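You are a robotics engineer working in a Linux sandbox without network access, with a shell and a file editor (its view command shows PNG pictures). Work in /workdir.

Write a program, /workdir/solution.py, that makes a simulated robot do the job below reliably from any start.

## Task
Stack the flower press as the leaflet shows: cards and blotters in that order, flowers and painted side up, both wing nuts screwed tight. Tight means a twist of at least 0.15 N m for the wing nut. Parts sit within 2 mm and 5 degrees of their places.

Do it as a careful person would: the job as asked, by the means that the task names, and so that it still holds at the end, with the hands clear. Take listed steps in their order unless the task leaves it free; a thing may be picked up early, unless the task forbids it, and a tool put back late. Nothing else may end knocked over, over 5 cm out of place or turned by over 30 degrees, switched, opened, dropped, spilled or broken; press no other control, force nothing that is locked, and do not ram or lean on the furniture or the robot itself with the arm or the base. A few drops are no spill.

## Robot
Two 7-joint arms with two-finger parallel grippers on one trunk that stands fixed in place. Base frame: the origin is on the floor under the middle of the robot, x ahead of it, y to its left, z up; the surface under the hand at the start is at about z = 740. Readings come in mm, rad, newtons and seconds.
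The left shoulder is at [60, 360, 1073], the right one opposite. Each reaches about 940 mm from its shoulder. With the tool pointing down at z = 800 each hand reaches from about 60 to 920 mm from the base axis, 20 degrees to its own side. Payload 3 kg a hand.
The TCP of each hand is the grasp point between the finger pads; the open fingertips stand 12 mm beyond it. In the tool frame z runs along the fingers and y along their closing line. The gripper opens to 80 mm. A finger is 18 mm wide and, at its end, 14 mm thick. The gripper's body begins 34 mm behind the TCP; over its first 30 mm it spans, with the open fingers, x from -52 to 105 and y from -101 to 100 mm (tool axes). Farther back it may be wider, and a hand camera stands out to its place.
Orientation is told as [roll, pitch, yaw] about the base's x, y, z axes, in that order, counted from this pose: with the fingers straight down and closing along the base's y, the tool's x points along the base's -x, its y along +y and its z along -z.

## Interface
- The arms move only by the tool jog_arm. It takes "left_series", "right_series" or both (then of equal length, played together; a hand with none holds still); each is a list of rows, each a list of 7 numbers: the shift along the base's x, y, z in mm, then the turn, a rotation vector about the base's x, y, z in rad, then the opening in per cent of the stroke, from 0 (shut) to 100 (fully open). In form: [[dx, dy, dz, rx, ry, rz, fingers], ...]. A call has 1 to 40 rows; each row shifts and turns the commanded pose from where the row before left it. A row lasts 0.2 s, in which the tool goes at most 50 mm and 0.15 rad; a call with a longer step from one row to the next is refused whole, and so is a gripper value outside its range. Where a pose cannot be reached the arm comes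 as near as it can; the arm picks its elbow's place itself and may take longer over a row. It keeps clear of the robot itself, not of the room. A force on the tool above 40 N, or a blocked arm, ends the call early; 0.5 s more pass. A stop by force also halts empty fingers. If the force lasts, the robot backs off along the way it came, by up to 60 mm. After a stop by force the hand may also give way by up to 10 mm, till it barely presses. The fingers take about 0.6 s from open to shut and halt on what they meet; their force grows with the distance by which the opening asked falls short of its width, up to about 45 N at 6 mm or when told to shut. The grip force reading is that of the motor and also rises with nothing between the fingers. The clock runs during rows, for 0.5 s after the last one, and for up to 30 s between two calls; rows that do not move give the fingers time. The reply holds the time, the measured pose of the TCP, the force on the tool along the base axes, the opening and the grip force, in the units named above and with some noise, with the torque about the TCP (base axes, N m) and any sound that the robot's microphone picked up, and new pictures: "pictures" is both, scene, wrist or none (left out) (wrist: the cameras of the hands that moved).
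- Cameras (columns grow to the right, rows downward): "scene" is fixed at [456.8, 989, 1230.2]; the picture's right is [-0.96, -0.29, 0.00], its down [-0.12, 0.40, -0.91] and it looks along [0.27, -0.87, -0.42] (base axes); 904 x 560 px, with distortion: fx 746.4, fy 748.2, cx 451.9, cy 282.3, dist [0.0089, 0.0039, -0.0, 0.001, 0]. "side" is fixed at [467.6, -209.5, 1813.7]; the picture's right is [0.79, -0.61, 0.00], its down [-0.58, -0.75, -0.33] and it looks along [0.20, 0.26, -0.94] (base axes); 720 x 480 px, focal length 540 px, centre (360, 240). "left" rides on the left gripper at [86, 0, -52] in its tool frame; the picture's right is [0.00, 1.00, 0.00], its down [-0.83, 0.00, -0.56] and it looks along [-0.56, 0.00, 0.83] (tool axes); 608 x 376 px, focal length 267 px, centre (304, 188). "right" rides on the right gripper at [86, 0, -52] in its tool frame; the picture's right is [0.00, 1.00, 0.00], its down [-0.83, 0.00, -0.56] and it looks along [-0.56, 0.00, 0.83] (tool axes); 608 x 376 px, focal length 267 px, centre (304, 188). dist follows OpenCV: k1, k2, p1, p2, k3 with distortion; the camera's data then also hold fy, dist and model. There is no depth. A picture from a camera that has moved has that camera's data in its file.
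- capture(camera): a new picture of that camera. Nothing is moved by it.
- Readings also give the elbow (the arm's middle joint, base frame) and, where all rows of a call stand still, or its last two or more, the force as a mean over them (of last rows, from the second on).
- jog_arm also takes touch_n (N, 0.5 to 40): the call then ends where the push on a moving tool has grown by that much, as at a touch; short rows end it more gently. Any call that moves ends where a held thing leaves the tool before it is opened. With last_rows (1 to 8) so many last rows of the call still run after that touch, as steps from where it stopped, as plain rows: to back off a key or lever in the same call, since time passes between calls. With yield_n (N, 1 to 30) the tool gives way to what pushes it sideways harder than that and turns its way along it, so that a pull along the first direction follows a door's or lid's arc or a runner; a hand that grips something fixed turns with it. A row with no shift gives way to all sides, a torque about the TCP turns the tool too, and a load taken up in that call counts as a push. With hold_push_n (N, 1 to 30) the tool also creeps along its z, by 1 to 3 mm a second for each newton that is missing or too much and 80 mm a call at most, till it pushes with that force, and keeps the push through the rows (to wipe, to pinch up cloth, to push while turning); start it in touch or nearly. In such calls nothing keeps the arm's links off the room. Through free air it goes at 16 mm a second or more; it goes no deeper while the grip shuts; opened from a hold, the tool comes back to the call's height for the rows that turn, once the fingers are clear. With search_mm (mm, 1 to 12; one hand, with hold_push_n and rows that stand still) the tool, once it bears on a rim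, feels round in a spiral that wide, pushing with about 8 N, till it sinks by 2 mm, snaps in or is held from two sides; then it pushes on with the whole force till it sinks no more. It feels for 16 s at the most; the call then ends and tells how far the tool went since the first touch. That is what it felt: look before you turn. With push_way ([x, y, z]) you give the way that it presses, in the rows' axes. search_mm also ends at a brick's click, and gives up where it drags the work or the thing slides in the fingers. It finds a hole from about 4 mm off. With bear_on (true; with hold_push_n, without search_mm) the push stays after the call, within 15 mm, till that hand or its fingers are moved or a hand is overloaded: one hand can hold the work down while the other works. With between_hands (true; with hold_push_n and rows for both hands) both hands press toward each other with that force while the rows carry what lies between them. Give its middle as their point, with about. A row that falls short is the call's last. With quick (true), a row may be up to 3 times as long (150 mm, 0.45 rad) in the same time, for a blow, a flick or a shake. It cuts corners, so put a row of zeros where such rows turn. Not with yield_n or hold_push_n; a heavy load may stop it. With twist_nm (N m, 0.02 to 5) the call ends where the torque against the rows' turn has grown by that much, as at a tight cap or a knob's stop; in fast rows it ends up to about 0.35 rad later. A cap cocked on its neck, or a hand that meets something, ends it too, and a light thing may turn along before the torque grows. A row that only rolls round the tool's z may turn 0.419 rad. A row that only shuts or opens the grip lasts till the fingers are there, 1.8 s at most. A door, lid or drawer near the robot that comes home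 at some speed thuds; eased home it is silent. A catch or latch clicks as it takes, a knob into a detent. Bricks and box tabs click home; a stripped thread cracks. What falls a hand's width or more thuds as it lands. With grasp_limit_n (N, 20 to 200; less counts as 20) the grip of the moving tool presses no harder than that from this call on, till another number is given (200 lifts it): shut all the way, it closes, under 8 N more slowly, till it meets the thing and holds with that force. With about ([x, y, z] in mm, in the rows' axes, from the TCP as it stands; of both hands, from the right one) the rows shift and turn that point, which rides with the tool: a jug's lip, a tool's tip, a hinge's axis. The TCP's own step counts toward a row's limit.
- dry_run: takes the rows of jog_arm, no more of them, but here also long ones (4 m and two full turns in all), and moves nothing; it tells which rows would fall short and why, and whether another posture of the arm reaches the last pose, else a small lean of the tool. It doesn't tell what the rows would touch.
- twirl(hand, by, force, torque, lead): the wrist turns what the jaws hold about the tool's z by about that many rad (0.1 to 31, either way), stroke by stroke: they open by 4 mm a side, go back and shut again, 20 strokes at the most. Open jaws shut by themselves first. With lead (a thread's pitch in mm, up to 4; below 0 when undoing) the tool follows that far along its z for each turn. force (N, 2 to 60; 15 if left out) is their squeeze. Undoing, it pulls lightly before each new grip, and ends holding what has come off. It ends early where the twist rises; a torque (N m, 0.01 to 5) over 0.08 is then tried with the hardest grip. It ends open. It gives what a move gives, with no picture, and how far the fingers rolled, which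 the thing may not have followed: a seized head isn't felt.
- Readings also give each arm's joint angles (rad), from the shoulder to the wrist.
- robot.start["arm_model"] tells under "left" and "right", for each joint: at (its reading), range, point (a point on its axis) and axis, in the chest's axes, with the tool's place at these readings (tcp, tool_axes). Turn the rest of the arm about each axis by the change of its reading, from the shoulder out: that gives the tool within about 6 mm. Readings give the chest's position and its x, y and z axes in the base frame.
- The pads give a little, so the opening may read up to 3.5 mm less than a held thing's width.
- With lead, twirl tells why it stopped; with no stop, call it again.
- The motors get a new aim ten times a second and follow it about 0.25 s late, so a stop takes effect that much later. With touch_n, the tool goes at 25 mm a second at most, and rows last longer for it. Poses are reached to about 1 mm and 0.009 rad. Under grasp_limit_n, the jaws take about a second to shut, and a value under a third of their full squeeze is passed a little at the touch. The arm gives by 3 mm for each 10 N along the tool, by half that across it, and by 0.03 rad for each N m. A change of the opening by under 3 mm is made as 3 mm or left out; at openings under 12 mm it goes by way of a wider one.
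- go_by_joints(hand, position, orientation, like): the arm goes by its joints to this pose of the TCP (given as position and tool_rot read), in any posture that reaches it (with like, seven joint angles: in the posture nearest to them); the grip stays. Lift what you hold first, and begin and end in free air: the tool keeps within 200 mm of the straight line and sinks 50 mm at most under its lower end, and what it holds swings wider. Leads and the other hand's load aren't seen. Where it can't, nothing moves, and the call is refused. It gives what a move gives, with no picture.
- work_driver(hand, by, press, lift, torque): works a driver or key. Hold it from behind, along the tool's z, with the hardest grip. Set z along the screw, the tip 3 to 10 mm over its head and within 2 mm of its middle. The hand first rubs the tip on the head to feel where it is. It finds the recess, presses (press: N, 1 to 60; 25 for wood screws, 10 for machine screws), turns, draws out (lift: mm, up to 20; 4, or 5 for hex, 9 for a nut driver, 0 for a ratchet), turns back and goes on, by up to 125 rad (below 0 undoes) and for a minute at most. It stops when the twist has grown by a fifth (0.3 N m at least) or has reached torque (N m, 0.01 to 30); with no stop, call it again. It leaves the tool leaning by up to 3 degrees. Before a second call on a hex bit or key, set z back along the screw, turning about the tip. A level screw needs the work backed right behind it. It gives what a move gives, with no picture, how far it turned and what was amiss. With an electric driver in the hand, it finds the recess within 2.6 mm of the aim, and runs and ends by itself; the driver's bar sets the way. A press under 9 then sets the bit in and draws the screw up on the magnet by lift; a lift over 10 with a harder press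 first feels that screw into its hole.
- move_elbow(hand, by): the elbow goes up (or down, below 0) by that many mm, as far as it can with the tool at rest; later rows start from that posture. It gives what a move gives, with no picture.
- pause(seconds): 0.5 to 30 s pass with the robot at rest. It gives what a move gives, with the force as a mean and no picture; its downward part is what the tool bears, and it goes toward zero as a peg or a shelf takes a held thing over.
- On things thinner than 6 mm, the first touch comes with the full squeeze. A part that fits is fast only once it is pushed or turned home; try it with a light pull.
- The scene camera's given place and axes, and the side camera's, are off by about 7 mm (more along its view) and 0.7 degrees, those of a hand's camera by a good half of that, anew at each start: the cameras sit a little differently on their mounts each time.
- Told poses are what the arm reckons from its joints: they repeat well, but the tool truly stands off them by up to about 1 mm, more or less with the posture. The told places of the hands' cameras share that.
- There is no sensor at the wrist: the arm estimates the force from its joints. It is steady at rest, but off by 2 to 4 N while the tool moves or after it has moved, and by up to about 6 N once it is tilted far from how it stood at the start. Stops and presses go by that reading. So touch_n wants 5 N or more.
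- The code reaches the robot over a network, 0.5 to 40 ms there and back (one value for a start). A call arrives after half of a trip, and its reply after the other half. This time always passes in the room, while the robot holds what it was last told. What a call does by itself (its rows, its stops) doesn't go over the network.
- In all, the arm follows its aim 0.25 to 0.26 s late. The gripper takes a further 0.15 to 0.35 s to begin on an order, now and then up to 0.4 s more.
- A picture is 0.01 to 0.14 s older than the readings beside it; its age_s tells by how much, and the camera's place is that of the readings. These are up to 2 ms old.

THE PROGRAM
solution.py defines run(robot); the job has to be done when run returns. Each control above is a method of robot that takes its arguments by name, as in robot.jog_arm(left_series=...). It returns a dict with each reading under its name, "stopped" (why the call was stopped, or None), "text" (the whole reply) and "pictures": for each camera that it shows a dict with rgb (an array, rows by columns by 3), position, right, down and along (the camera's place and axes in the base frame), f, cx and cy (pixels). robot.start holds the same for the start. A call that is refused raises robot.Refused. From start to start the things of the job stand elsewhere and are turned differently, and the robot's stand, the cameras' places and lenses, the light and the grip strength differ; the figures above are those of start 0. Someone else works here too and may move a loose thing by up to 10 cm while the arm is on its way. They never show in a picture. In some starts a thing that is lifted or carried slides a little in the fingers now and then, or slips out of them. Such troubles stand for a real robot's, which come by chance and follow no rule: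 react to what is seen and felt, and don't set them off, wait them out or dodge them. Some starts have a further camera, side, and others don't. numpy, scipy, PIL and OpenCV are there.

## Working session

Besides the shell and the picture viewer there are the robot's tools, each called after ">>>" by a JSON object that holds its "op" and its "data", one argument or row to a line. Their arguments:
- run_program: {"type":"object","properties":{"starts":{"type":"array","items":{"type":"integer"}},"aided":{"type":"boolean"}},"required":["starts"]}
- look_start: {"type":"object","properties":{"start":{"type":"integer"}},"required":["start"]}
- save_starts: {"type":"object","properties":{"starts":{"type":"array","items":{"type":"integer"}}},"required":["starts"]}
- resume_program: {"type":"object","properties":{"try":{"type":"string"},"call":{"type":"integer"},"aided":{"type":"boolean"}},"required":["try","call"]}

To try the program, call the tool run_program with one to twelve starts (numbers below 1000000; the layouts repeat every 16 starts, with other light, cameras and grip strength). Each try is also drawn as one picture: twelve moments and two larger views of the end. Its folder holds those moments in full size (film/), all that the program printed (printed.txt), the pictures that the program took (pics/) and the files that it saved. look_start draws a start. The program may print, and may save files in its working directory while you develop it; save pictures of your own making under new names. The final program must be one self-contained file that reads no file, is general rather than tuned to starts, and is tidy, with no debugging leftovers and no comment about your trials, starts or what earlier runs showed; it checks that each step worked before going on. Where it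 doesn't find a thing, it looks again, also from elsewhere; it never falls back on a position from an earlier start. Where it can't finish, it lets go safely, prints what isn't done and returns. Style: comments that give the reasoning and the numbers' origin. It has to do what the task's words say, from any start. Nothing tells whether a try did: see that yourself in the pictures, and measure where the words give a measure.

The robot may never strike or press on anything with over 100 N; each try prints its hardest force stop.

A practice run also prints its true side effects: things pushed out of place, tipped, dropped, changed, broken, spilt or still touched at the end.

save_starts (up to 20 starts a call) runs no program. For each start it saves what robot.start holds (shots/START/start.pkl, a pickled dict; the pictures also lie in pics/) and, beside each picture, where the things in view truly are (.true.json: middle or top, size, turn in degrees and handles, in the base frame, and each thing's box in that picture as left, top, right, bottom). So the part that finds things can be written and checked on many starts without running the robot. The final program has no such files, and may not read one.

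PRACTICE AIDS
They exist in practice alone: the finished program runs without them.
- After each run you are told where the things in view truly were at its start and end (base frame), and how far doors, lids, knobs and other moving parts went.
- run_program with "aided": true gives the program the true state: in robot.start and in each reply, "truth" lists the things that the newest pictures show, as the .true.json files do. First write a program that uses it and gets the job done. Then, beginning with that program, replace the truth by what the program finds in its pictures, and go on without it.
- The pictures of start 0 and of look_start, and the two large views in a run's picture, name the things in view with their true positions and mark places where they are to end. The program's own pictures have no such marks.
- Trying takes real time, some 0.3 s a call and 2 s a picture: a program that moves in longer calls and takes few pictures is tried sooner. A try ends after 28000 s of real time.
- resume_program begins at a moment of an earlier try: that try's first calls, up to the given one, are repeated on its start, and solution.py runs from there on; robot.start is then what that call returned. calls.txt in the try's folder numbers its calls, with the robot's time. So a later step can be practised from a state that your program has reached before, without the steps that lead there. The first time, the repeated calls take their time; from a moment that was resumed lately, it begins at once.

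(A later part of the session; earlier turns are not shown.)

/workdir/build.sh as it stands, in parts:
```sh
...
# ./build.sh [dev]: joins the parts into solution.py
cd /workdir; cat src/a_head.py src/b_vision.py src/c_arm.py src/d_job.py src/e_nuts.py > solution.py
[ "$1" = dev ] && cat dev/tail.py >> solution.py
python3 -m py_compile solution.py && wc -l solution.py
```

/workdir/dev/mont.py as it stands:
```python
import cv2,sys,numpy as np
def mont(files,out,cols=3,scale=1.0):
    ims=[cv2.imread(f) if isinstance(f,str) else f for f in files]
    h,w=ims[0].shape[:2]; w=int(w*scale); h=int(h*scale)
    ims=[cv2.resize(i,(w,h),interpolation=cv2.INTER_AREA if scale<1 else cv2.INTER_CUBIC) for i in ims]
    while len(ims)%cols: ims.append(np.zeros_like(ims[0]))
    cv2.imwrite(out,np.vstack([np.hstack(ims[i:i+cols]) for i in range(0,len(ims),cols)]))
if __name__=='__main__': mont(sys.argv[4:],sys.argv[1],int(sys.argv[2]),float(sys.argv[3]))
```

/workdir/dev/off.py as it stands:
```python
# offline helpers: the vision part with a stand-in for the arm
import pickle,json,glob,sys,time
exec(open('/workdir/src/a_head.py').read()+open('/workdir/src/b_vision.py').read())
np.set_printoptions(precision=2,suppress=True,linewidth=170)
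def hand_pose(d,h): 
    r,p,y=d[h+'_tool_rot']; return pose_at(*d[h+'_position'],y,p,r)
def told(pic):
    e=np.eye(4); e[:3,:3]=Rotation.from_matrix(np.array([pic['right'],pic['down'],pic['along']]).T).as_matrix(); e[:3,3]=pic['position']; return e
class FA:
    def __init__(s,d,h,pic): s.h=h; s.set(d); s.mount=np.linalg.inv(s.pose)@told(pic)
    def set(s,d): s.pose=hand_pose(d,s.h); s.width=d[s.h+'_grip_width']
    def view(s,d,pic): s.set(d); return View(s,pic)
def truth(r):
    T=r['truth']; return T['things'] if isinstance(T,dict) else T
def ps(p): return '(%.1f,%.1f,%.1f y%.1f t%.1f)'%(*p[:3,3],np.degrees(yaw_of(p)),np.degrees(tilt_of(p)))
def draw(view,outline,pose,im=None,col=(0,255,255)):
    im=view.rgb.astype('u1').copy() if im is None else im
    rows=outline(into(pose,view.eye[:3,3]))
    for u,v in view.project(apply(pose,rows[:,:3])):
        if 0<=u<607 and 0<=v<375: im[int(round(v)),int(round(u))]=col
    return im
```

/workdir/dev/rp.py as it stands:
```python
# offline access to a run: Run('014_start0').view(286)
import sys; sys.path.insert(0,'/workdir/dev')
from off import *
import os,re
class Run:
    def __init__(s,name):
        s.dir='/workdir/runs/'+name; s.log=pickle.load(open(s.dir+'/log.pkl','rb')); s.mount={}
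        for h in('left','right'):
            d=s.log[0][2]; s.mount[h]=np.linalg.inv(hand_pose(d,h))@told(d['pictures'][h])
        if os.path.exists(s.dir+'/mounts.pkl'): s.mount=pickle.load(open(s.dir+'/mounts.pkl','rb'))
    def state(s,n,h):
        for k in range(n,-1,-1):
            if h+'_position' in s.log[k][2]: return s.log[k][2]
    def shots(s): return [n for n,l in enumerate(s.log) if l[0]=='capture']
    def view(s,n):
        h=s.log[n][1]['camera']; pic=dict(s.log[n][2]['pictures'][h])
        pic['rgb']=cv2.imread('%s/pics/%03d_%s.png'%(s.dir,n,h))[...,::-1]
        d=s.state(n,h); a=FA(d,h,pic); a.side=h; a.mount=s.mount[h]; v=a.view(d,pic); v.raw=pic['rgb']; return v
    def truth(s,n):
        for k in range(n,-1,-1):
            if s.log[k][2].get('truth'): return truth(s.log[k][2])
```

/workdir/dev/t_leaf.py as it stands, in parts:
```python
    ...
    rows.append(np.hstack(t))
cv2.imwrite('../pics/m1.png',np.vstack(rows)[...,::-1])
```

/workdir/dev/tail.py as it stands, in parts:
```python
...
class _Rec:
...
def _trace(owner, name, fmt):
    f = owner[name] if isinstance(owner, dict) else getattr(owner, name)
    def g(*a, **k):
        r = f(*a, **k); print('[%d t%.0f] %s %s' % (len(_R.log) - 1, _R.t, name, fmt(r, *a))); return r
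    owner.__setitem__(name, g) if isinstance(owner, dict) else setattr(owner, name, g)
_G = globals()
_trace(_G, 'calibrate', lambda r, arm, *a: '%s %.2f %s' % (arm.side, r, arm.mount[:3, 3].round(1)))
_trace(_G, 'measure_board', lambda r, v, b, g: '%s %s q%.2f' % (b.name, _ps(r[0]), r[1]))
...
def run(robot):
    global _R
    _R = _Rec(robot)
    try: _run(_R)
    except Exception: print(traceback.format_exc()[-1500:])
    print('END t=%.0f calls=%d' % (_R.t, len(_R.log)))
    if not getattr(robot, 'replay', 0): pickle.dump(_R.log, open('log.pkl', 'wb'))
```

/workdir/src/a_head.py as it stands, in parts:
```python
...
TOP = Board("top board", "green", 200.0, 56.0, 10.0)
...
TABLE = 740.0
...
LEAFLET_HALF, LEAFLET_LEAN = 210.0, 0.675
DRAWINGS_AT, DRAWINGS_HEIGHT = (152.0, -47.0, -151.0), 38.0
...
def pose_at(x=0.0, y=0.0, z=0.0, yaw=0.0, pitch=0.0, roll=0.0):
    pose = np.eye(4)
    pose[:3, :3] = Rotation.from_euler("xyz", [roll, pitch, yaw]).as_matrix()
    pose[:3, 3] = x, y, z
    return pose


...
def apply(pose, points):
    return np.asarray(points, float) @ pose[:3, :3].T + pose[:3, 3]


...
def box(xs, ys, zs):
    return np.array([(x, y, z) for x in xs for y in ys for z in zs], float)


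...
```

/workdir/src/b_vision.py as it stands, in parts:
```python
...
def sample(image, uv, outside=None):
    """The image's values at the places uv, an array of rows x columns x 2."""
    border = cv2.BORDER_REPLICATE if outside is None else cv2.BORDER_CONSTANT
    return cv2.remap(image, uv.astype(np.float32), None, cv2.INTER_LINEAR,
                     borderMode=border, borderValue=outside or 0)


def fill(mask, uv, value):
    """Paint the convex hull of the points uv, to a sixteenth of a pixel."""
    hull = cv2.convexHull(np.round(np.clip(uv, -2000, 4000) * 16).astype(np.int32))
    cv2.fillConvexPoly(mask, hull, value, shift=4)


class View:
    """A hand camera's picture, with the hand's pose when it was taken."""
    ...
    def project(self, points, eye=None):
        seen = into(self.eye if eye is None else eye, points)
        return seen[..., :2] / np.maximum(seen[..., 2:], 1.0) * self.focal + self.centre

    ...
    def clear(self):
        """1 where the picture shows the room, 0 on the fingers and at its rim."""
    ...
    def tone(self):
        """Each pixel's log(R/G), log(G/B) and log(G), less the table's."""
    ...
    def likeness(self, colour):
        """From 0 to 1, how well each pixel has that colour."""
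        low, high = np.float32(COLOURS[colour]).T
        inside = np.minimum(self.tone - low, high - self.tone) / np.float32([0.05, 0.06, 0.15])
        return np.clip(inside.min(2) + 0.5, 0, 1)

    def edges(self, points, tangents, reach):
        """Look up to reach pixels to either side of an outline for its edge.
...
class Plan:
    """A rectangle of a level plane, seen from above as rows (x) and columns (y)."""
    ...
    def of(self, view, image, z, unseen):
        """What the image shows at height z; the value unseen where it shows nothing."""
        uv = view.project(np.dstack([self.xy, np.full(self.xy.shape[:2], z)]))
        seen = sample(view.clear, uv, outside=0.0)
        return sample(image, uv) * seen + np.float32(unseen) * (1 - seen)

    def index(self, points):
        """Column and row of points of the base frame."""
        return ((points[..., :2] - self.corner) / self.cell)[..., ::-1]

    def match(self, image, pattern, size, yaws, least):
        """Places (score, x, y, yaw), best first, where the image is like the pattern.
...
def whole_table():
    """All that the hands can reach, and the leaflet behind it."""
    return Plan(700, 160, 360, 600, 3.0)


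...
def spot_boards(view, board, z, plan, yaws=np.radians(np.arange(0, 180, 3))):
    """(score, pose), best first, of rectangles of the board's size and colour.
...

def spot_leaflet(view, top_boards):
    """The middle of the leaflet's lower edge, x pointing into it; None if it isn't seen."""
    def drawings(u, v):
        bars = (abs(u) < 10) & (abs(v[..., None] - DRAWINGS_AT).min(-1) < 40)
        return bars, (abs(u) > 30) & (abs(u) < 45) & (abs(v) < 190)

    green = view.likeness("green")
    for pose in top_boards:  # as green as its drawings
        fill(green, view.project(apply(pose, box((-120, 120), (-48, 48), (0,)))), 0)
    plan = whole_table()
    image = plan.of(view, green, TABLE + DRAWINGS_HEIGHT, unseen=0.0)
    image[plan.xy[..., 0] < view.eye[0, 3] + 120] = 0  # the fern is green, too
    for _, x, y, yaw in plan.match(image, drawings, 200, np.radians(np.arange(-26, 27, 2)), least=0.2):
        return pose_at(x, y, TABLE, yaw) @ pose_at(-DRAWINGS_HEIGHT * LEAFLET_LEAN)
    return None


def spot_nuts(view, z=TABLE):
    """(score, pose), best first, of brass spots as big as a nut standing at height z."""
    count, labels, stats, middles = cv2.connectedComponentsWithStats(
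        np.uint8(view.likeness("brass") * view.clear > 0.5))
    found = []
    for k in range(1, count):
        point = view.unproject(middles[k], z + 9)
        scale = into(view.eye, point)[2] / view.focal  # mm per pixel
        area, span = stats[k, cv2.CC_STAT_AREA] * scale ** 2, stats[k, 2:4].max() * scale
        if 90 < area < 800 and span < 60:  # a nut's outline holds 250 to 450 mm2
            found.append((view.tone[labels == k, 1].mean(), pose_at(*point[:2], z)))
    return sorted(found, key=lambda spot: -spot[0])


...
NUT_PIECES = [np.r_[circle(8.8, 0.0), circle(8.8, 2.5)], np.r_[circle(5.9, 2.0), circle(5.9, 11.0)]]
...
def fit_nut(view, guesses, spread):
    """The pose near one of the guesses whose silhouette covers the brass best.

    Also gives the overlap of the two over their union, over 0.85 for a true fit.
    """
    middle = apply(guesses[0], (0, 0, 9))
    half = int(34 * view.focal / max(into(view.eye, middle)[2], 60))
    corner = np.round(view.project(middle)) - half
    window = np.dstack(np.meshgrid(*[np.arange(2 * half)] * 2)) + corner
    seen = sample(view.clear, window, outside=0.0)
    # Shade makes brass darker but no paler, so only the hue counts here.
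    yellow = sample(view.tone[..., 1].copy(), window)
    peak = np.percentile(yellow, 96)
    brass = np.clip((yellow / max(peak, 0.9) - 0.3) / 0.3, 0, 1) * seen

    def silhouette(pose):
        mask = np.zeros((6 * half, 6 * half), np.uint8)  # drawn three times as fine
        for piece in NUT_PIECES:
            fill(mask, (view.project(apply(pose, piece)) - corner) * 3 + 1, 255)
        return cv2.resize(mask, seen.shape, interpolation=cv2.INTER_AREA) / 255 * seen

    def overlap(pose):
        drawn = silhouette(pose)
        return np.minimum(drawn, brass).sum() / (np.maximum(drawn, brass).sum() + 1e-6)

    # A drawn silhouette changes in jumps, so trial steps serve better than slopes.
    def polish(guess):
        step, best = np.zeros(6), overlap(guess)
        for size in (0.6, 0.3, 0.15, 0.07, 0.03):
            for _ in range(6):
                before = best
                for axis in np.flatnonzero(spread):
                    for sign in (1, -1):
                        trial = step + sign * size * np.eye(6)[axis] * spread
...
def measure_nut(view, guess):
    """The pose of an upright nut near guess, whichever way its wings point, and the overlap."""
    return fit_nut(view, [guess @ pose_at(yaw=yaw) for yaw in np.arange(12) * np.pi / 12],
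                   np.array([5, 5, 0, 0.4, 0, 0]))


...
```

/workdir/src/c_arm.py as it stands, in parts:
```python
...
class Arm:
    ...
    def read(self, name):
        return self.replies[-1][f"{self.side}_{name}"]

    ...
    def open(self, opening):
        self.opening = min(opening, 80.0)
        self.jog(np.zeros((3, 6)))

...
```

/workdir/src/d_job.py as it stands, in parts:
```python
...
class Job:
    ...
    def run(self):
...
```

```bash
cd /workdir && python3 - <<'EOF'
import re
s=open('dev/tail.py').read()
s=s.replace("    if not getattr(robot, 'replay', 0): pickle.dump(_R.log, open('log.pkl', 'wb'))","    pickle.dump(_R.log, open('log.pkl', 'wb')); pickle.dump(_M, open('mounts.pkl', 'wb'))")
s=s.replace("_trace(_G, 'calibrate', lambda r, arm, *a: '%s %.2f %s' % (arm.side, r, arm.mount[:3, 3].round(1)))","_M = {}\n_trace(_G, 'calibrate', lambda r, arm, *a: '%s %.2f %s' % (arm.side, r, _M.__setitem__(arm.side, arm.mount) or arm.mount[:3, 3].round(1)))")
open('dev/tail.py','w').write(s)
s=open('dev/rp.py').read()
s=s.replace("s.mount=pickle.load(open(s.dir+'/mounts.pkl','rb'))","s.mount.update(pickle.load(open(s.dir+'/mounts.pkl','rb')))\n        s.files=dict(zip(s.shots(),[f for f in sorted(glob.glob(s.dir+'/pics/*.png'),key=lambda f:int(os.path.basename(f).split('_')[0])) if not os.path.basename(f).startswith('000')]))")
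s=s.replace("cv2.imread('%s/pics/%03d_%s.png'%(s.dir,n,h))","cv2.imread(s.files[n])")
open('dev/rp.py','w').write(s)
EOF
cd runs/014_start0/pics; python3 /workdir/dev/mont.py /workdir/pics/m1.png 2 1.3 325_left.png 328_left.png 336_left.png 339_left.png 387_left.png 392_left.png
cd ../../014_start4/pics; python3 /workdir/dev/mont.py /workdir/pics/m2.png 2 1.2 003_left.png 004_right.png 035_left.png 038_left.png 042_right.png 046_left.png
```

```text
(no output)
```

View /workdir/pics/m1.png

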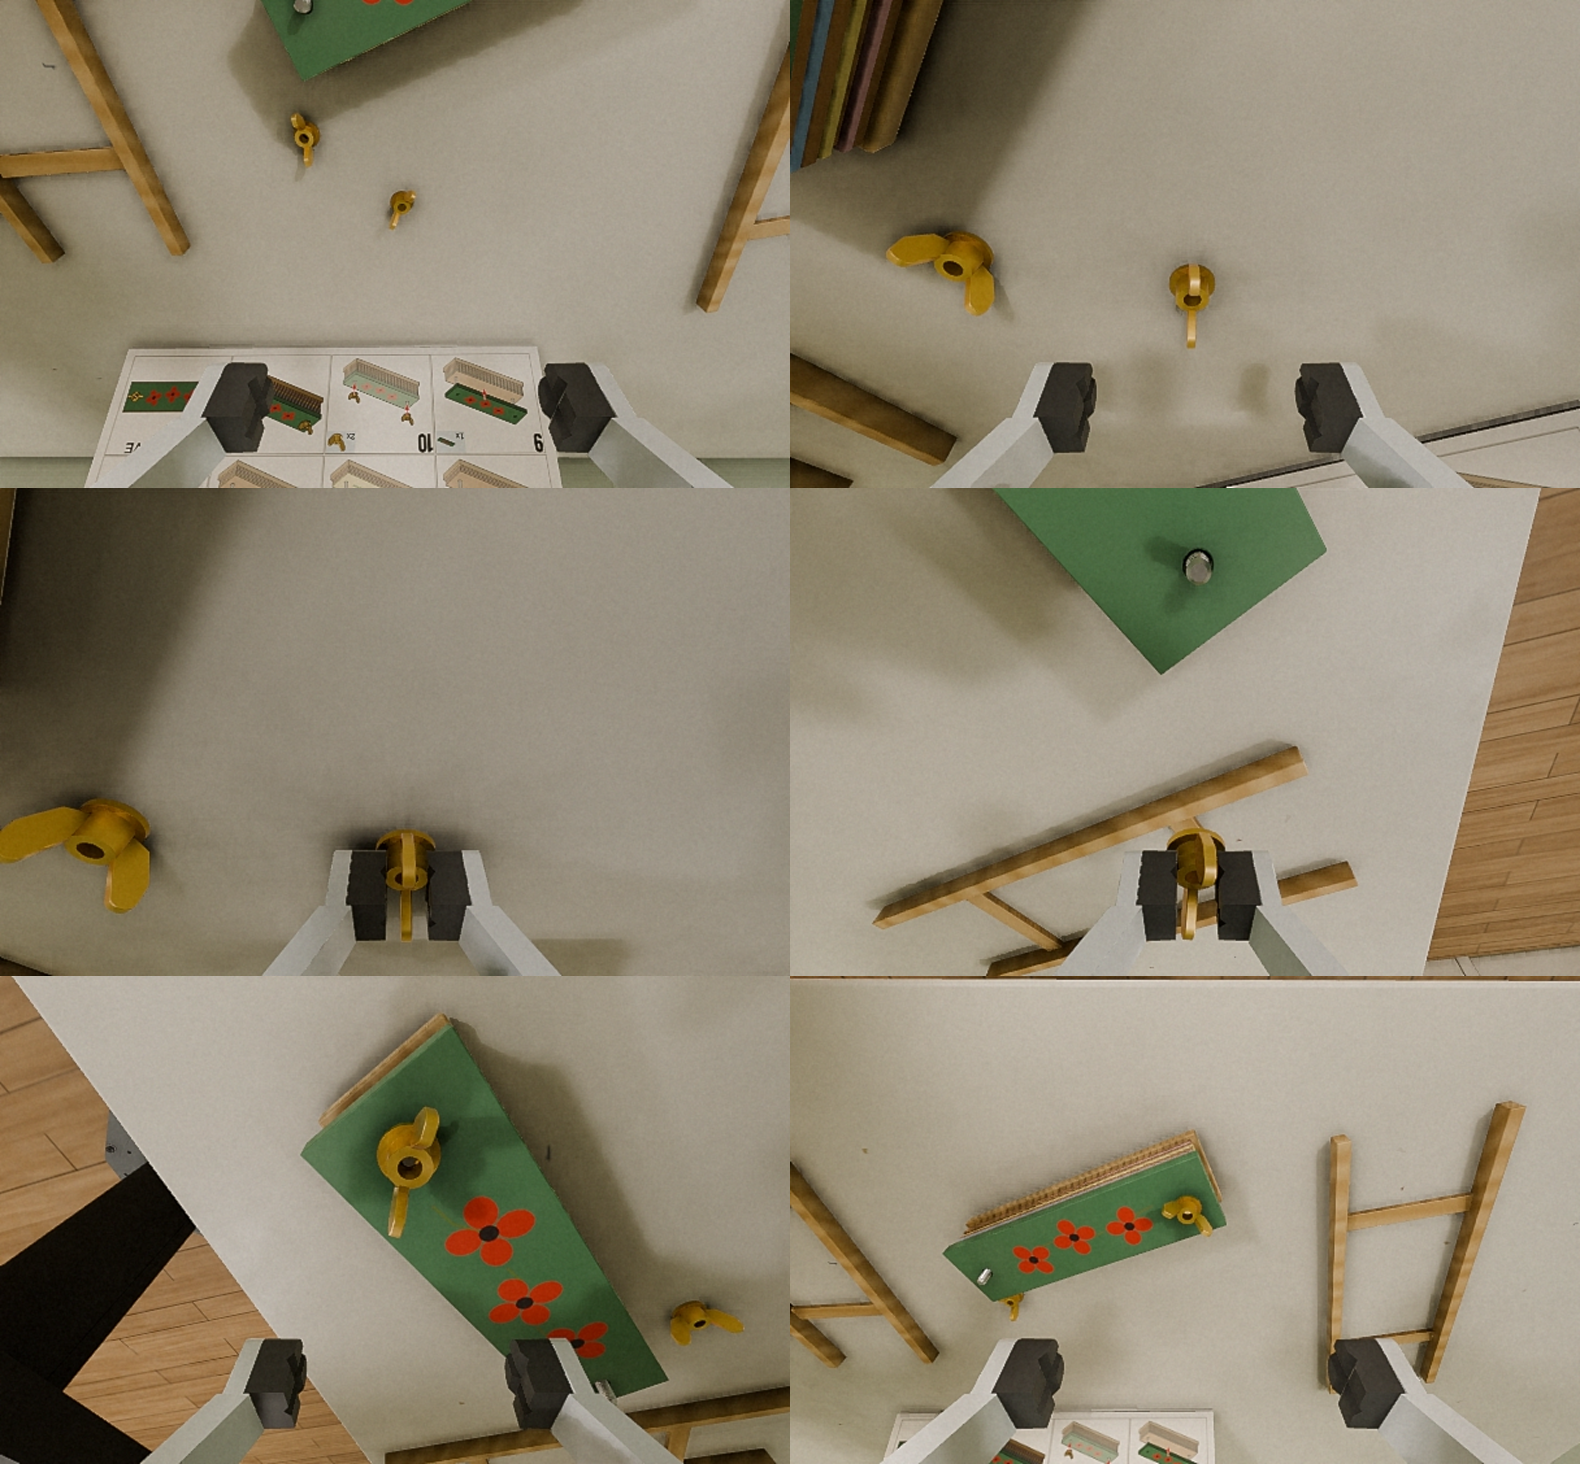

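View /workdir/pics/m2.png

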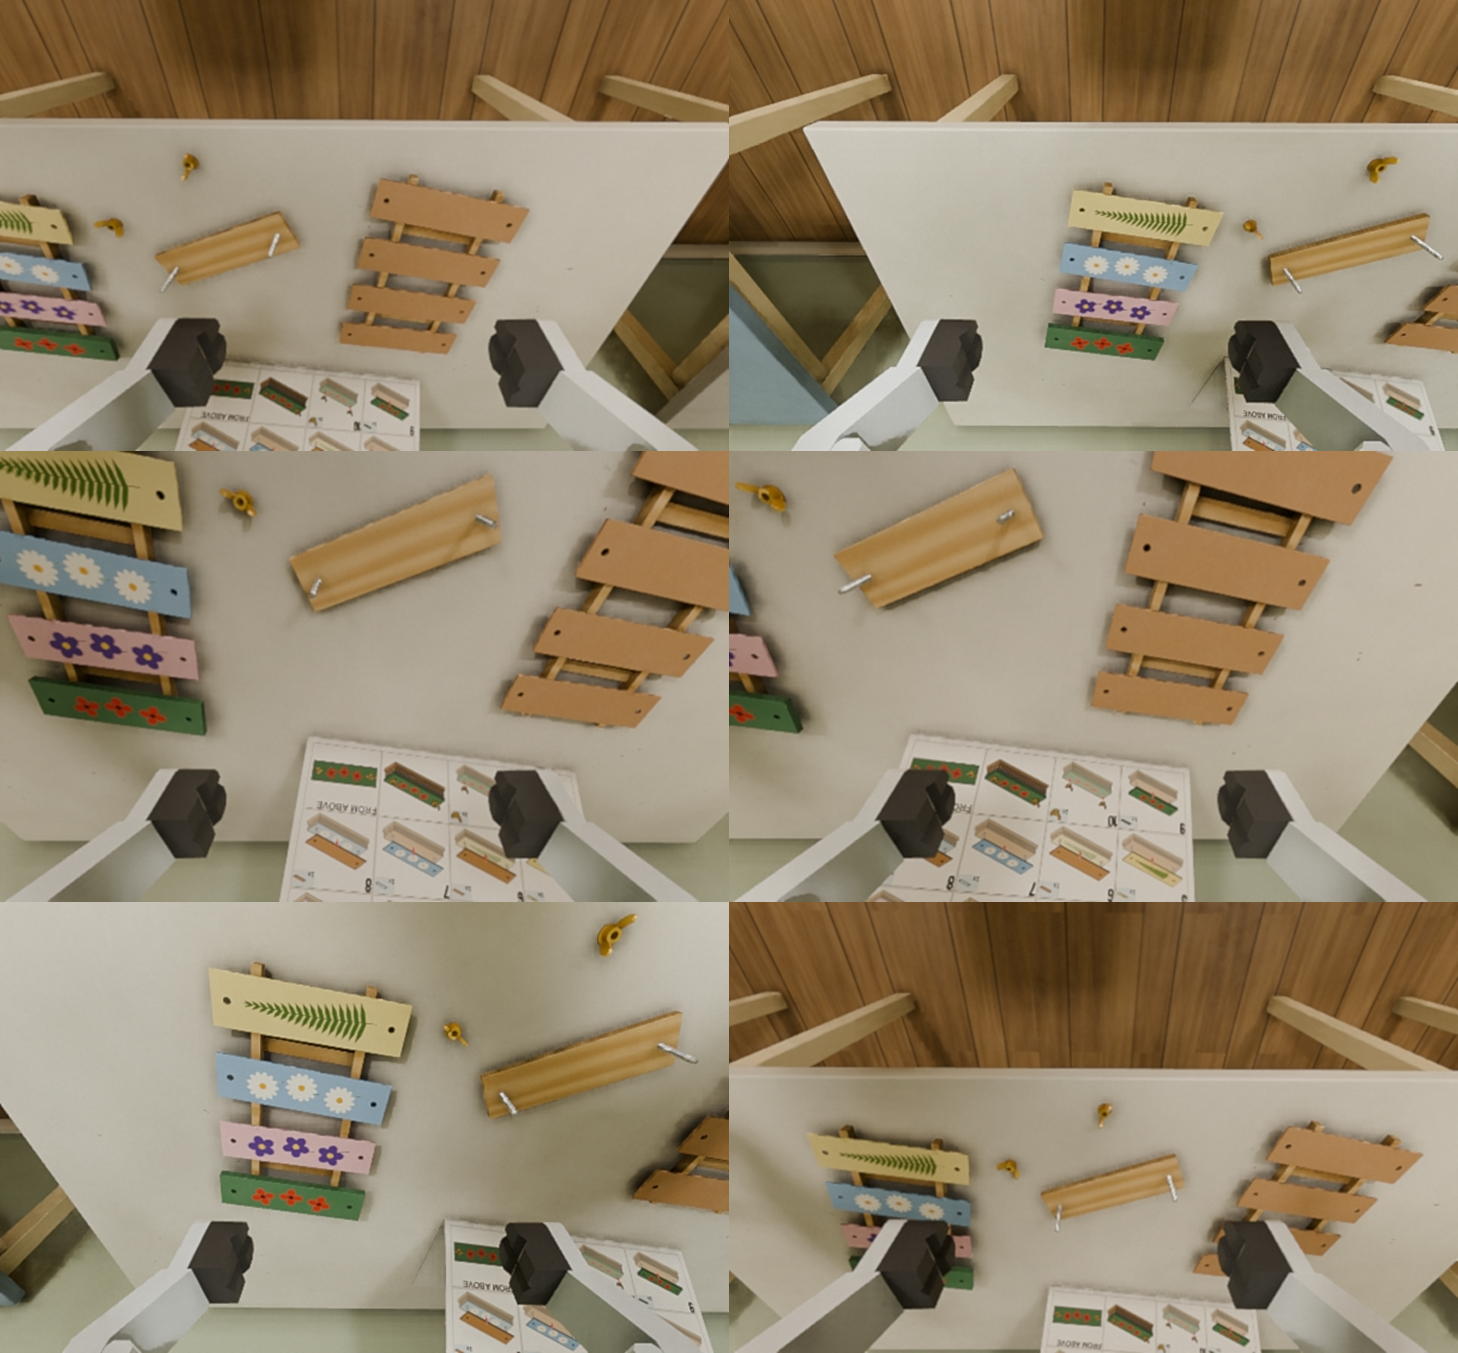

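```bash
cd /workdir/dev && cat > jv.py <<'EOF'
# views from a run's pictures alone (told mount)
from off import *
def jview(run,name,width=80.):
    h=name.split('_')[1]; st=int(run.split('start')[1])
    d=pickle.load(open(f'/workdir/shots/{st}/start.pkl','rb')); a=FA(d,h,d['pictures'][h])
    pic=json.load(open(f'/workdir/runs/{run}/pics/{name}.json')); pic['rgb']=cv2.imread(f'/workdir/runs/{run}/pics/{name}.png')[...,::-1]
    a.pose=told(pic)@np.linalg.inv(a.mount); a.width=width; v=View(a,pic); v.raw=pic['rgb']; return v
EOF
python3 - <<'EOF'
from jv import *
out=[]
for n,c,w in (('325_left',(235,105),80),('328_left',(310,232),60),('336_left',(312,300),11.2),('339_left',(312,300),11.2),('387_left',(315,145),60),('392_left',(306,183),80),('392_left',(420,200),80)):
    v=jview('014_start0',n,w); x,y=c; s=(slice(y-60,y+60),slice(x-60,x+60))
    t=v.tone[s]; g=lambda a,lo,hi:np.repeat(np.clip((a-lo)/(hi-lo),0,1)[...,None]*255,3,2).astype('u1')
    out.append(np.vstack([v.raw[s][...,::-1],g(t[...,0],-1,1),g(t[...,1],0,2.5),g(v.clear[s],0,1)]))
cv2.imwrite('../pics/m1.png',cv2.resize(np.hstack(out),None,fx=2,fy=2,interpolation=cv2.INTER_CUBIC))
EOF
```

```text
(no output)
```

View /workdir/pics/m1.png

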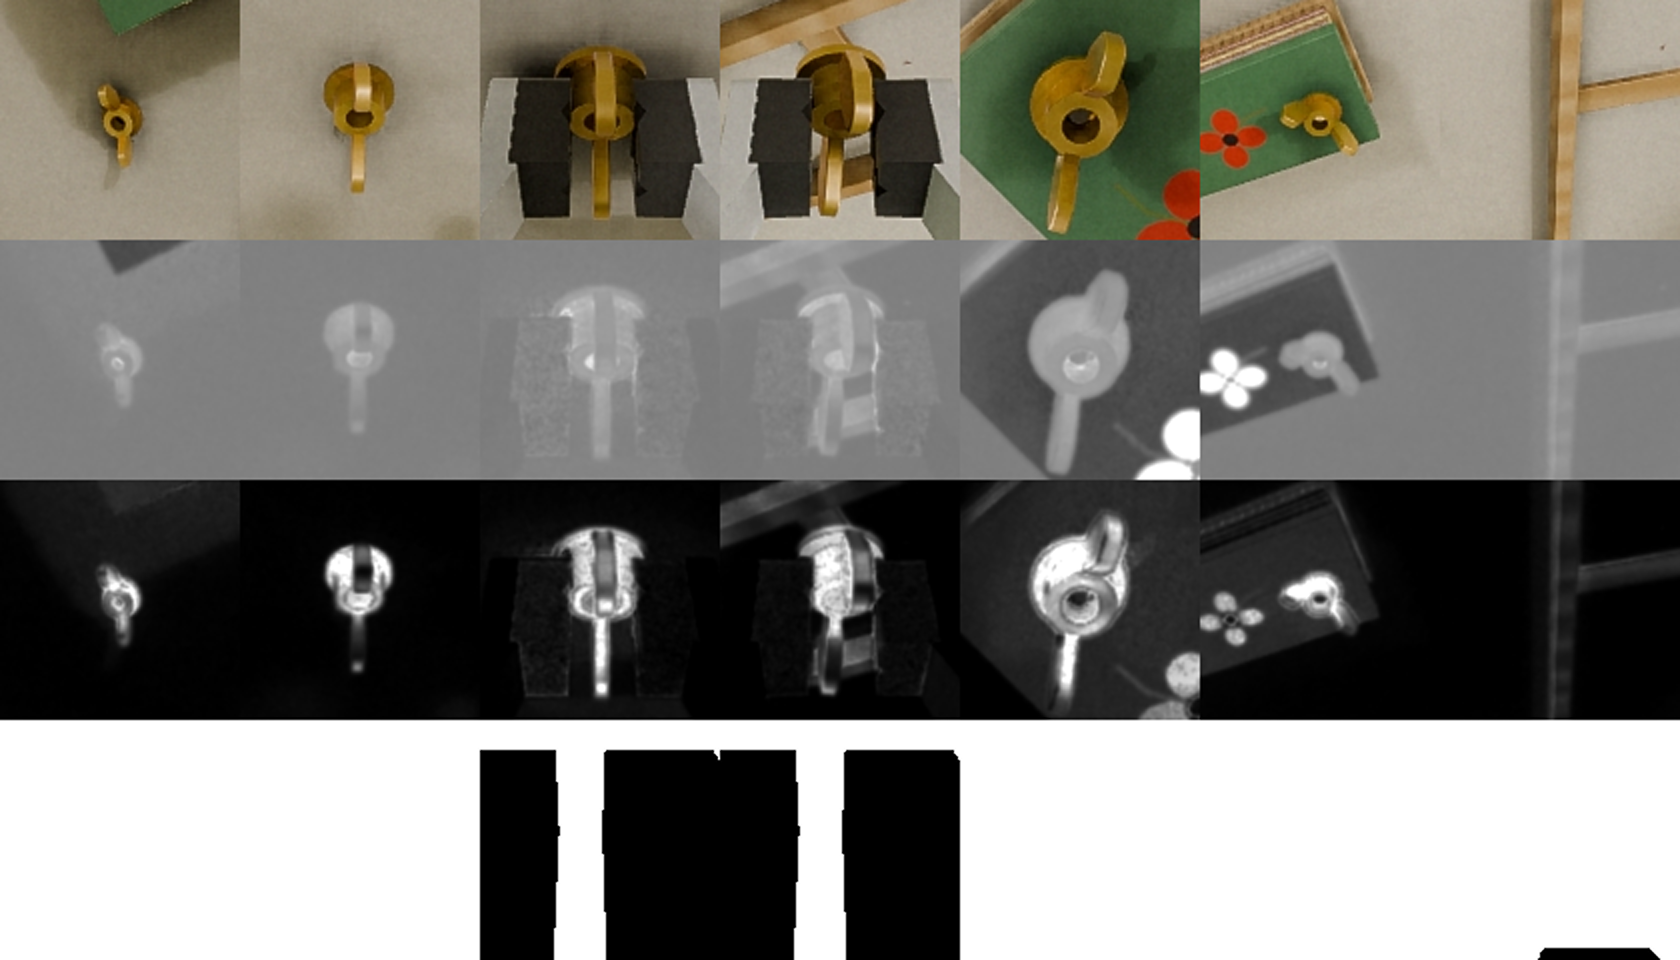

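```bash
cd /workdir && python3 - <<'EOF'
s=open('src/b_vision.py').read()
old=s[s.index("    # Shade makes brass darker but no paler"):s.index("    # A drawn silhouette changes in jumps")]
new='''    # Only the hue counts here, as shade and gloss change the brightness.  Wood is as
    # reddish as brass, but less yellow than all of it but the wings' glossy edges.
    red, yellow, _ = np.moveaxis(sample(view.tone, window), 2, 0)
    brass = (np.interp(red, (0.08, 0.22, 0.8, 1.1), (0, 1, 1, 0))
             * np.interp(yellow, (0.9, 1.4), (0.7, 1)) * seen)

    def silhouette(pose):
        mask = np.zeros((6 * half, 6 * half), np.uint8)  # drawn three times as fine
        for piece in NUT_PIECES:
            fill(mask, (view.project(apply(pose, piece)) - corner) * 3 + 1, 255)
        return cv2.resize(mask, seen.shape, interpolation=cv2.INTER_AREA) / 255 * seen

    def overlap(pose):
        drawn = silhouette(pose)
        near = cv2.dilate(drawn, np.ones((half // 8 * 2 + 1,) * 2))  # within 4 mm
        return np.minimum(drawn, brass).sum() / (np.maximum(drawn, brass * near).sum() + 1e-6)

'''
s=s.replace(old,new)
s=s.replace("""    plan = whole_table()
    image = plan.of(view, green, TABLE + DRAWINGS_HEIGHT, unseen=0.0)""","""    plan = Plan(930, 160, 270, 600, 3.0)
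    image = plan.of(view, green, TABLE + DRAWINGS_HEIGHT, unseen=0.0)""")
open('src/b_vision.py','w').write(s)
EOF
cd dev; python3 - <<'EOF'
from jv import *
for n in('035_left','038_left','042_right','046_left','049_left','003_left','004_right'):
    v=jview('014_start4',n); tops=[p for s,p in spot_boards(v,TOP,764,whole_table()) if s>.47][:1]
    p=spot_leaflet(v,tops); print(n,p is not None and ps(p),[ps(t) for t in tops])
for n in('325_left','392_left','398_left','328_left','387_left'):
    v=jview('014_start0',n); print(n)
    for z in(740,786.4):
      for s,p in spot_nuts(v,z)[:6]:
        t=time.time(); r,q=measure_nut(v,p); print('  %.2f'%s,ps(r),'q%.2f %.2fs'%(q,time.time()-t))
v=jview('014_start0','387_left',60); r,q=measure_nut(v,pose_at(601,209,791.9)); print(ps(r),q)
for n in('336_left','339_left'):
    v=jview('014_start0',n,11.2); r,q=fit_nut(v,[v.hand@pose_at(z=-17,yaw=y) for y in(-.3,0,.3)],np.array([0,0,2,.2,.12,0])); print(ps(np.linalg.inv(v.hand)@r),q)
EOF
```

```text
035_left False ['(886.0,-209.0,764.0 y78.0 t0.0)']
038_left (921.9,30.2,740.0 y-26.0 t0.0) []
042_right False ['(886.0,-200.0,764.0 y78.0 t0.0)']
046_left False []
049_left (783.9,16.8,740.0 y26.0 t0.0) []
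003_left (841.9,-56.7,740.0 y-12.0 t0.0) []
004_right False ['(883.0,-203.0,764.0 y78.0 t0.0)']
325_left
  1.71 (792.8,107.7,740.0 y150.7 t0.0) q0.79 0.07s
  1.48 (739.7,41.6,740.0 y-175.1 t0.0) q0.78 0.09s
  0.96 (801.6,-191.7,740.0 y33.4 t0.0) q0.56 0.07s
  0.91 (673.8,-88.7,740.0 y20.7 t0.0) q0.57 0.09s
  0.89 (677.6,-88.8,740.0 y18.4 t0.0) q0.56 0.10s
  0.88 (816.6,-76.9,740.0 y12.1 t0.0) q0.49 0.07s
  1.71 (770.8,105.8,786.4 y154.7 t0.0) q0.55 0.07s
  1.48 (727.9,53.4,786.4 y-177.1 t0.0) q0.62 0.10s
  0.96 (768.8,-137.0,786.4 y59.1 t0.0) q0.56 0.09s
  0.91 (674.6,-50.6,786.4 y20.0 t0.0) q0.51 0.13s
  0.86 (742.2,-106.9,786.4 y87.5 t0.0) q0.49 0.15s
392_left
  1.85 (637.6,210.8,740.0 y64.7 t0.0) q0.71 0.07s
  1.51 (750.4,40.1,740.0 y161.5 t0.0) q0.60 0.08s
  0.97 (630.4,440.6,740.0 y175.3 t0.0) q0.47 0.08s
  0.96 (782.6,478.4,740.0 y-20.6 t0.0) q0.45 0.05s
  0.95 (808.5,-78.4,740.0 y0.0 t0.0) q0.55 0.07s
  0.93 (623.7,-93.1,740.0 y29.1 t0.0) q0.54 0.09s
  1.85 (609.4,212.3,786.4 y58.8 t0.0) q0.79 0.08s
  1.51 (701.2,73.1,786.4 y145.3 t0.0) q0.55 0.10s
  0.97 (604.3,396.1,786.4 y8.7 t0.0) q0.47 0.10s
  0.96 (739.0,427.5,786.4 y28.2 t0.0) q0.58 0.14s
  0.95 (744.5,-20.8,786.4 y172.6 t0.0) q0.50 0.11s
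  0.93 (596.8,-35.4,786.4 y54.6 t0.0) q0.54 0.09s
398_left
  1.91 (742.3,36.3,740.0 y11.6 t0.0) q0.84 0.13s
  1.48 (610.9,206.2,740.0 y30.6 t0.0) q0.46 0.27s
  0.92 (708.5,-89.9,740.0 y14.6 t0.0) q0.49 0.11s
  1.91 (694.8,97.6,786.4 y165.6 t0.0) q0.54 0.11s
  1.48 (607.4,207.3,786.4 y58.4 t0.0) q0.57 0.47s
  0.96 (701.3,6.6,786.4 y75.4 t0.0) q0.52 0.12s
  0.94 (624.2,12.7,786.4 y11.6 t0.0) q0.41 0.10s
  0.92 (693.4,7.6,786.4 y-112.7 t0.0) q0.52 0.13s
328_left
  2.09 (740.8,40.0,740.0 y11.3 t0.0) q0.83 0.21s
  1.76 (793.7,106.2,740.0 y150.6 t0.0) q0.75 0.21s
  0.97 (682.2,79.0,740.0 y-11.0 t0.0) q0.50 0.54s
  0.93 (758.7,-85.9,740.0 y45.9 t0.0) q0.58 0.13s
  2.09 (729.7,83.0,786.4 y105.4 t0.0) q0.38 1.12s
  0.93 (743.6,20.9,786.4 y30.9 t0.0) q0.45 0.51s
387_left
  2.08 (740.0,34.8,740.0 y10.9 t0.0) q0.83 0.10s
  1.77 (598.3,187.7,740.0 y7.0 t0.0) q0.58 0.13s
  1.05 (818.4,-84.2,740.0 y-6.2 t0.0) q0.59 0.09s
  2.08 (698.9,104.4,786.4 y161.9 t0.0) q0.55 0.15s
  1.77 (603.8,202.7,786.4 y59.0 t0.0) q0.82 0.30s
(604.0,204.9,791.9 y59.1 t0.0) 0.8453556009060031
(0.0,-0.0,-14.0 y16.8 t6.9) 0.7064979919084249
(0.0,0.0,-14.6 y51.6 t14.6) 0.5964891854755132
```

```bash
cd /workdir/dev && python3 - <<'EOF'
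from jv import *
import os
def sview(st,h):
    d=pickle.load(open(f'/workdir/shots/{st}/start.pkl','rb')); a=FA(d,h,d['pictures'][h]); return a.view(d,d['pictures'][h])
vs=[jview('014_start4','035_left'),jview('014_start4','038_left'),jview('014_start0','034_right'),sview(1,'left'),sview(5,'left'),sview(10,'right'),sview(12,'left'),sview(13,'left')]
out=[]
P=Plan(950,160,170,420,2.0)
for v in vs:
    uv=v.project(np.dstack([P.xy,np.full(P.xy.shape[:2],778.)]))
    rgb=(sample(v.rgb,uv)*sample(v.clear,uv,0.)[...,None]).astype('u1')[::-1,::-1,::-1]
    g=lambda im:np.repeat((255*P.of(v,im.astype('f4'),778,0))[::-1,::-1,None],3,2).astype('u1')
    out.append(np.hstack([rgb,g(v.likeness('green')),g(np.clip((-v.tone[...,2]-0.3)/0.5,0,1))]))
cv2.imwrite('../pics/m1.png',np.vstack(out))
EOF
```

```text
(no output)
```

View /workdir/pics/m1.png

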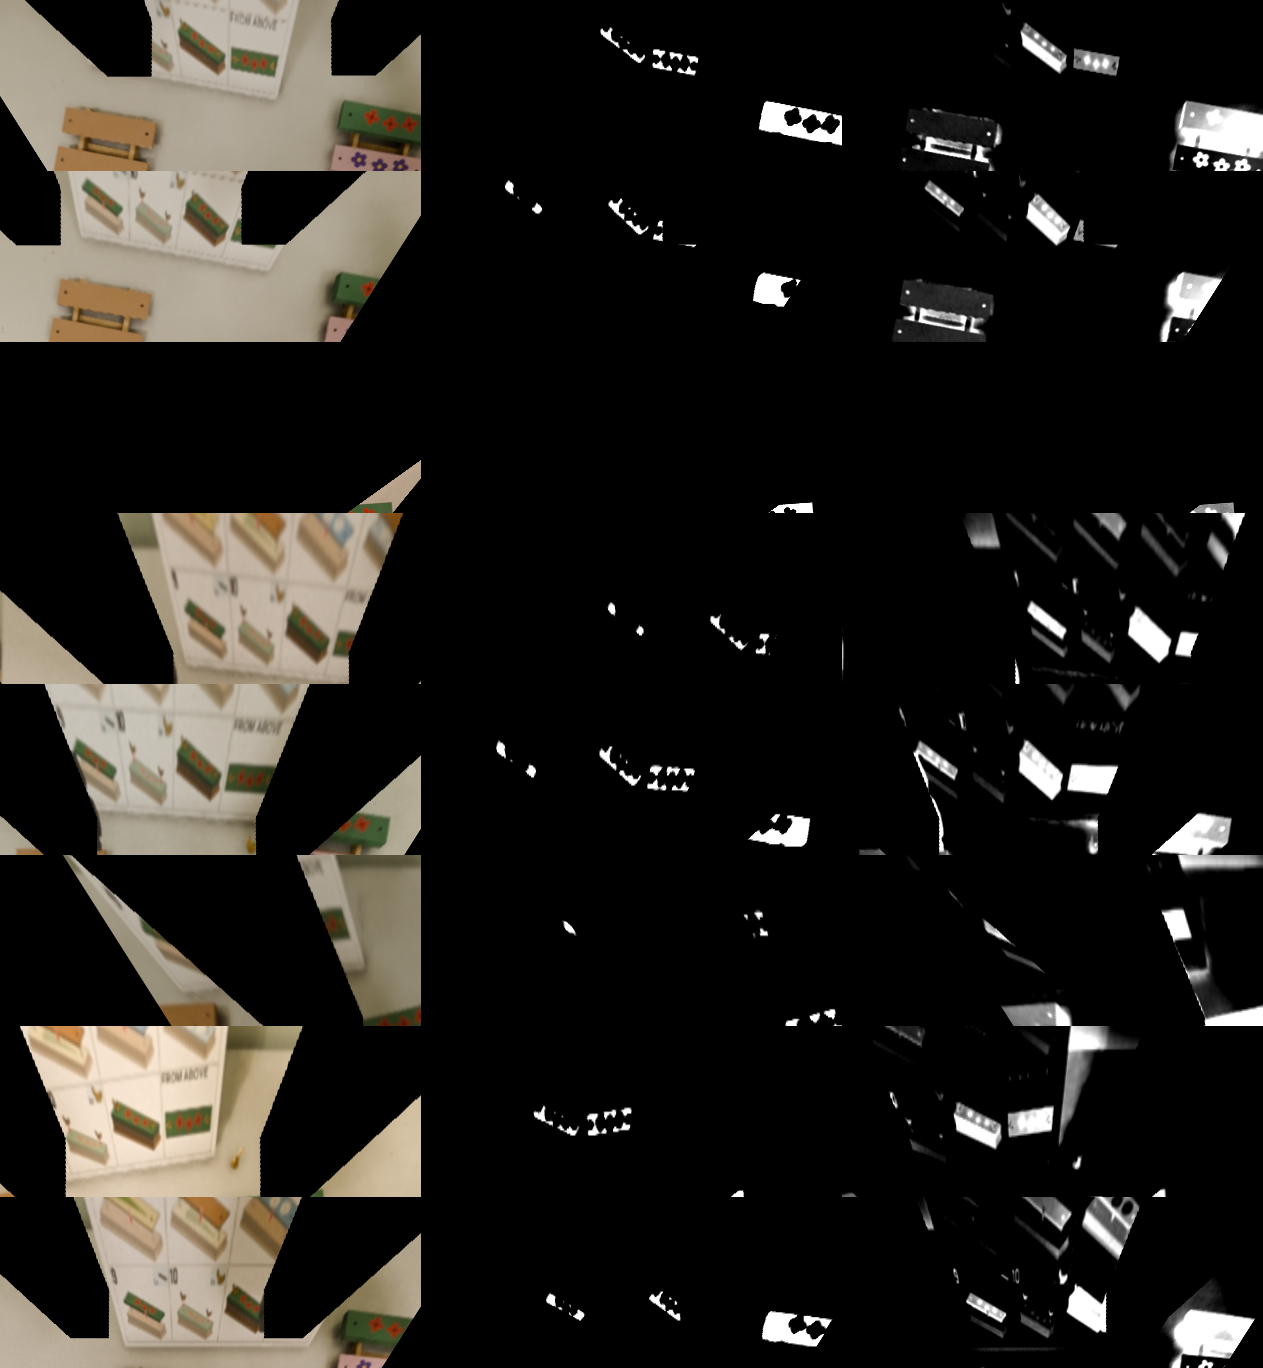

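```bash
cd /workdir && python3 - <<'EOF'
s=open('src/b_vision.py').read()
old=s[s.index("def spot_leaflet"):s.index("def spot_nuts")]
new='''def spot_leaflet(view, top_boards):
    """The middle of the leaflet's lower edge, x pointing into it; None if it isn't seen."""
    def drawings(u, v):
        out = abs(v[..., None] - DRAWINGS_AT).min(-1) - 32
        return (abs(u) < 12) & (out < 0), (abs(u) < 60) & (abs(v) < 205) & ((abs(u) > 40) | (out > 16))

    green = view.likeness("green")
    for pose in top_boards:  # as green as its drawings
        fill(green, view.project(apply(pose, box((-120, 120), (-48, 48), (0,)))), 0)
    plan, z = Plan(930, 160, 270, 600, 3.0), TABLE + DRAWINGS_HEIGHT
    # From afar the drawings' red flowers blur into their green, but stay as dark.
    dark = np.float32(np.interp(view.tone[..., 2], (-0.6, -0.25), (1, 0)))
    image = plan.of(view, dark, z, unseen=0.0) * cv2.dilate(plan.of(view, green, z, unseen=0.0), np.ones((17, 17)))
    for _, x, y, yaw in plan.match(image, drawings, 216, np.radians(np.arange(-26, 27)), least=0.5):
        return pose_at(x, y, TABLE, yaw) @ pose_at(-DRAWINGS_HEIGHT * LEAFLET_LEAN)
    return None


'''
open('src/b_vision.py','w').write(s.replace(old,new))
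EOF
cd dev; cat > t_leaf.py <<'EOF'
from jv import *
import os
def sview(st,h):
    d=pickle.load(open(f'/workdir/shots/{st}/start.pkl','rb')); a=FA(d,h,d['pictures'][h]); return a.view(d,d['pictures'][h])
om=Plan.match
def m(s,im,pat,size,yaws,least):
    r=om(s,im,pat,size,yaws,0.1); global last; last=[round(float(x[0]),2) for x in r[:3]]; return [x for x in r if x[0]>least]
Plan.match=m
for st in range(16):
    T={}
    for f in glob.glob(f'/workdir/shots/{st}/pics/*.true.json'):
        j=json.load(open(f)); j=j['things'] if isinstance(j,dict) else j
        for t in j: T[t['name']]=t
    lf=[(t.get('centre'),t.get('yaw')) for n,t in T.items() if 'leaf' in n]; tp=[pose_at(*t['centre'],np.radians(t['yaw'])) for n,t in T.items() if 'top' in n]
    for h in('left','right'):
        p=spot_leaflet(sview(st,h),tp); print(st,h,last,p is not None and ps(p@pose_at(96)),lf if h=='left' else '')
EOF
python3 t_leaf.py
```

```text
0 left [0.4, 0.31, 0.31] False []
0 right [0.3, 0.29, 0.26] False 
1 left [0.69, 0.31, 0.29] (957.7,12.2,740.0 y-8.0 t0.0) []
1 right [0.66, 0.3, 0.29] (945.7,0.2,740.0 y-8.0 t0.0) 
2 left [0.47, 0.33, 0.33] False [([965.0, 73.0, 873.0], -83.0)]
2 right [0.55, 0.33, 0.3] (964.0,59.4,740.0 y6.0 t0.0) 
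3 left [0.88, 0.33, 0.33] (1047.8,67.4,740.0 y-7.0 t0.0) []
3 right [0.29, 0.24, 0.2] False 
4 left [0.79, 0.33, 0.3] (1104.3,207.8,740.0 y-10.0 t0.0) []
4 right [0.21, 0.21, 0.21] False 
5 left [0.85, 0.34, 0.32] (1017.8,226.4,740.0 y-7.0 t0.0) []
5 right [0.32, 0.22, 0.22] False 
6 left [0.84, 0.32, 0.32] (1045.3,211.0,740.0 y0.0 t0.0) []
6 right [0.31, 0.3, 0.23] False 
7 left [0.66, 0.34, 0.34] (969.7,255.2,740.0 y-8.0 t0.0) [([959.0, 254.0, 873.0], -98.0)]
7 right [0.61, 0.32, 0.27] (979.6,260.6,740.0 y-16.0 t0.0) 
8 left [0.54, 0.33, 0.33] (1021.0,8.6,740.0 y-6.0 t0.0) []
8 right [0.52, 0.33, 0.32] (1005.8,7.4,740.0 y-7.0 t0.0) 
9 left [0.84, 0.32, 0.31] (993.3,93.8,740.0 y-10.0 t0.0) []
9 right [0.33, 0.24] False 
10 left [0.88, 0.34, 0.33] (1045.2,92.9,740.0 y4.0 t0.0) []
10 right [0.28, 0.28, 0.28] False 
11 left [0.56, 0.33, 0.33] (955.4,16.0,740.0 y0.0 t0.0) []
11 right [0.28, 0.2, 0.2] False 
12 left [0.65, 0.32, 0.32] (991.4,355.0,740.0 y0.0 t0.0) []
12 right [0.55, 0.32] (1038.2,402.2,740.0 y-26.0 t0.0) 
13 left [0.55, 0.33, 0.33] (964.4,133.0,740.0 y0.0 t0.0) [([960.0, 137.0, 873.0], -90.0)]
13 right [0.57, 0.32] (1017.2,177.2,740.0 y-26.0 t0.0) 
14 left [0.56, 0.33, 0.33] (952.4,43.0,740.0 y0.0 t0.0) [([942.0, 54.0, 873.0], -91.0)]
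14 right [0.39, 0.33, 0.11] False 
15 left [0.89, 0.34, 0.33] (988.4,22.0,740.0 y0.0 t0.0) []
15 right [0.4, 0.33, 0.3] False 
```

```bash
cd /workdir && python3 - <<'EOF'
s=open('src/b_vision.py').read()
old=s[s.index("        out = abs(v[..., None] - DRAWINGS_AT)"):s.index("    green = view.likeness(\"green\")\n    for pose in top_boards")]
new='''        aside = abs(v[..., None] - DRAWINGS_AT).min(-1)
        return (np.exp(-(u / 18) ** 2 - (aside / 34) ** 2),
                (abs(u) < 60) & (abs(v) < 205) & ((abs(u) > 40) | (aside > 48)))

'''
open('src/b_vision.py','w').write(s.replace(old,new).replace("np.arange(-26, 27)), least=0.5)","np.arange(-26, 27)), least=0.42)"))
EOF
cd dev; python3 t_leaf.py | grep -v False
```

```text
1 left [0.55, 0.27, 0.24] (954.5,14.0,740.0 y-9.0 t0.0) []
1 right [0.46, 0.2, 0.18] (948.7,3.2,740.0 y-8.0 t0.0) 
2 right [0.47, 0.31, 0.2] (967.0,71.4,740.0 y6.0 t0.0) 
3 left [0.73, 0.29, 0.28] (1047.8,67.4,740.0 y-7.0 t0.0) []
4 left [0.68, 0.3, 0.26] (1101.1,203.6,740.0 y-11.0 t0.0) []
5 left [0.74, 0.31, 0.29] (1018.0,224.6,740.0 y-6.0 t0.0) []
6 left [0.7, 0.3, 0.27] (1042.3,206.8,740.0 y-1.0 t0.0) []
7 left [0.58, 0.3, 0.29] (974.8,250.4,740.0 y-12.0 t0.0) [([959.0, 254.0, 873.0], -98.0)]
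7 right [0.47, 0.24, 0.13] (983.0,270.8,740.0 y-15.0 t0.0) 
8 left [0.45, 0.3, 0.3] (1024.1,9.9,740.0 y-5.0 t0.0) []
9 left [0.65, 0.28, 0.22] (996.3,96.8,740.0 y-10.0 t0.0) []
10 left [0.75, 0.31, 0.29] (1045.2,89.9,740.0 y4.0 t0.0) []
11 left [0.44, 0.28, 0.28] (958.3,17.2,740.0 y1.0 t0.0) []
12 left [0.57, 0.29, 0.28] (985.1,361.1,740.0 y5.0 t0.0) []
12 right [0.43, 0.27] (1035.8,400.3,740.0 y-25.0 t0.0) 
13 left [0.44, 0.3, 0.3] (964.3,137.8,740.0 y-1.0 t0.0) [([960.0, 137.0, 873.0], -90.0)]
13 right [0.45, 0.27] (1014.2,177.2,740.0 y-26.0 t0.0) 
14 left [0.47, 0.29, 0.28] (946.3,43.5,740.0 y-2.0 t0.0) [([942.0, 54.0, 873.0], -91.0)]
15 left [0.74, 0.3, 0.29] (991.3,21.5,740.0 y2.0 t0.0) []
```

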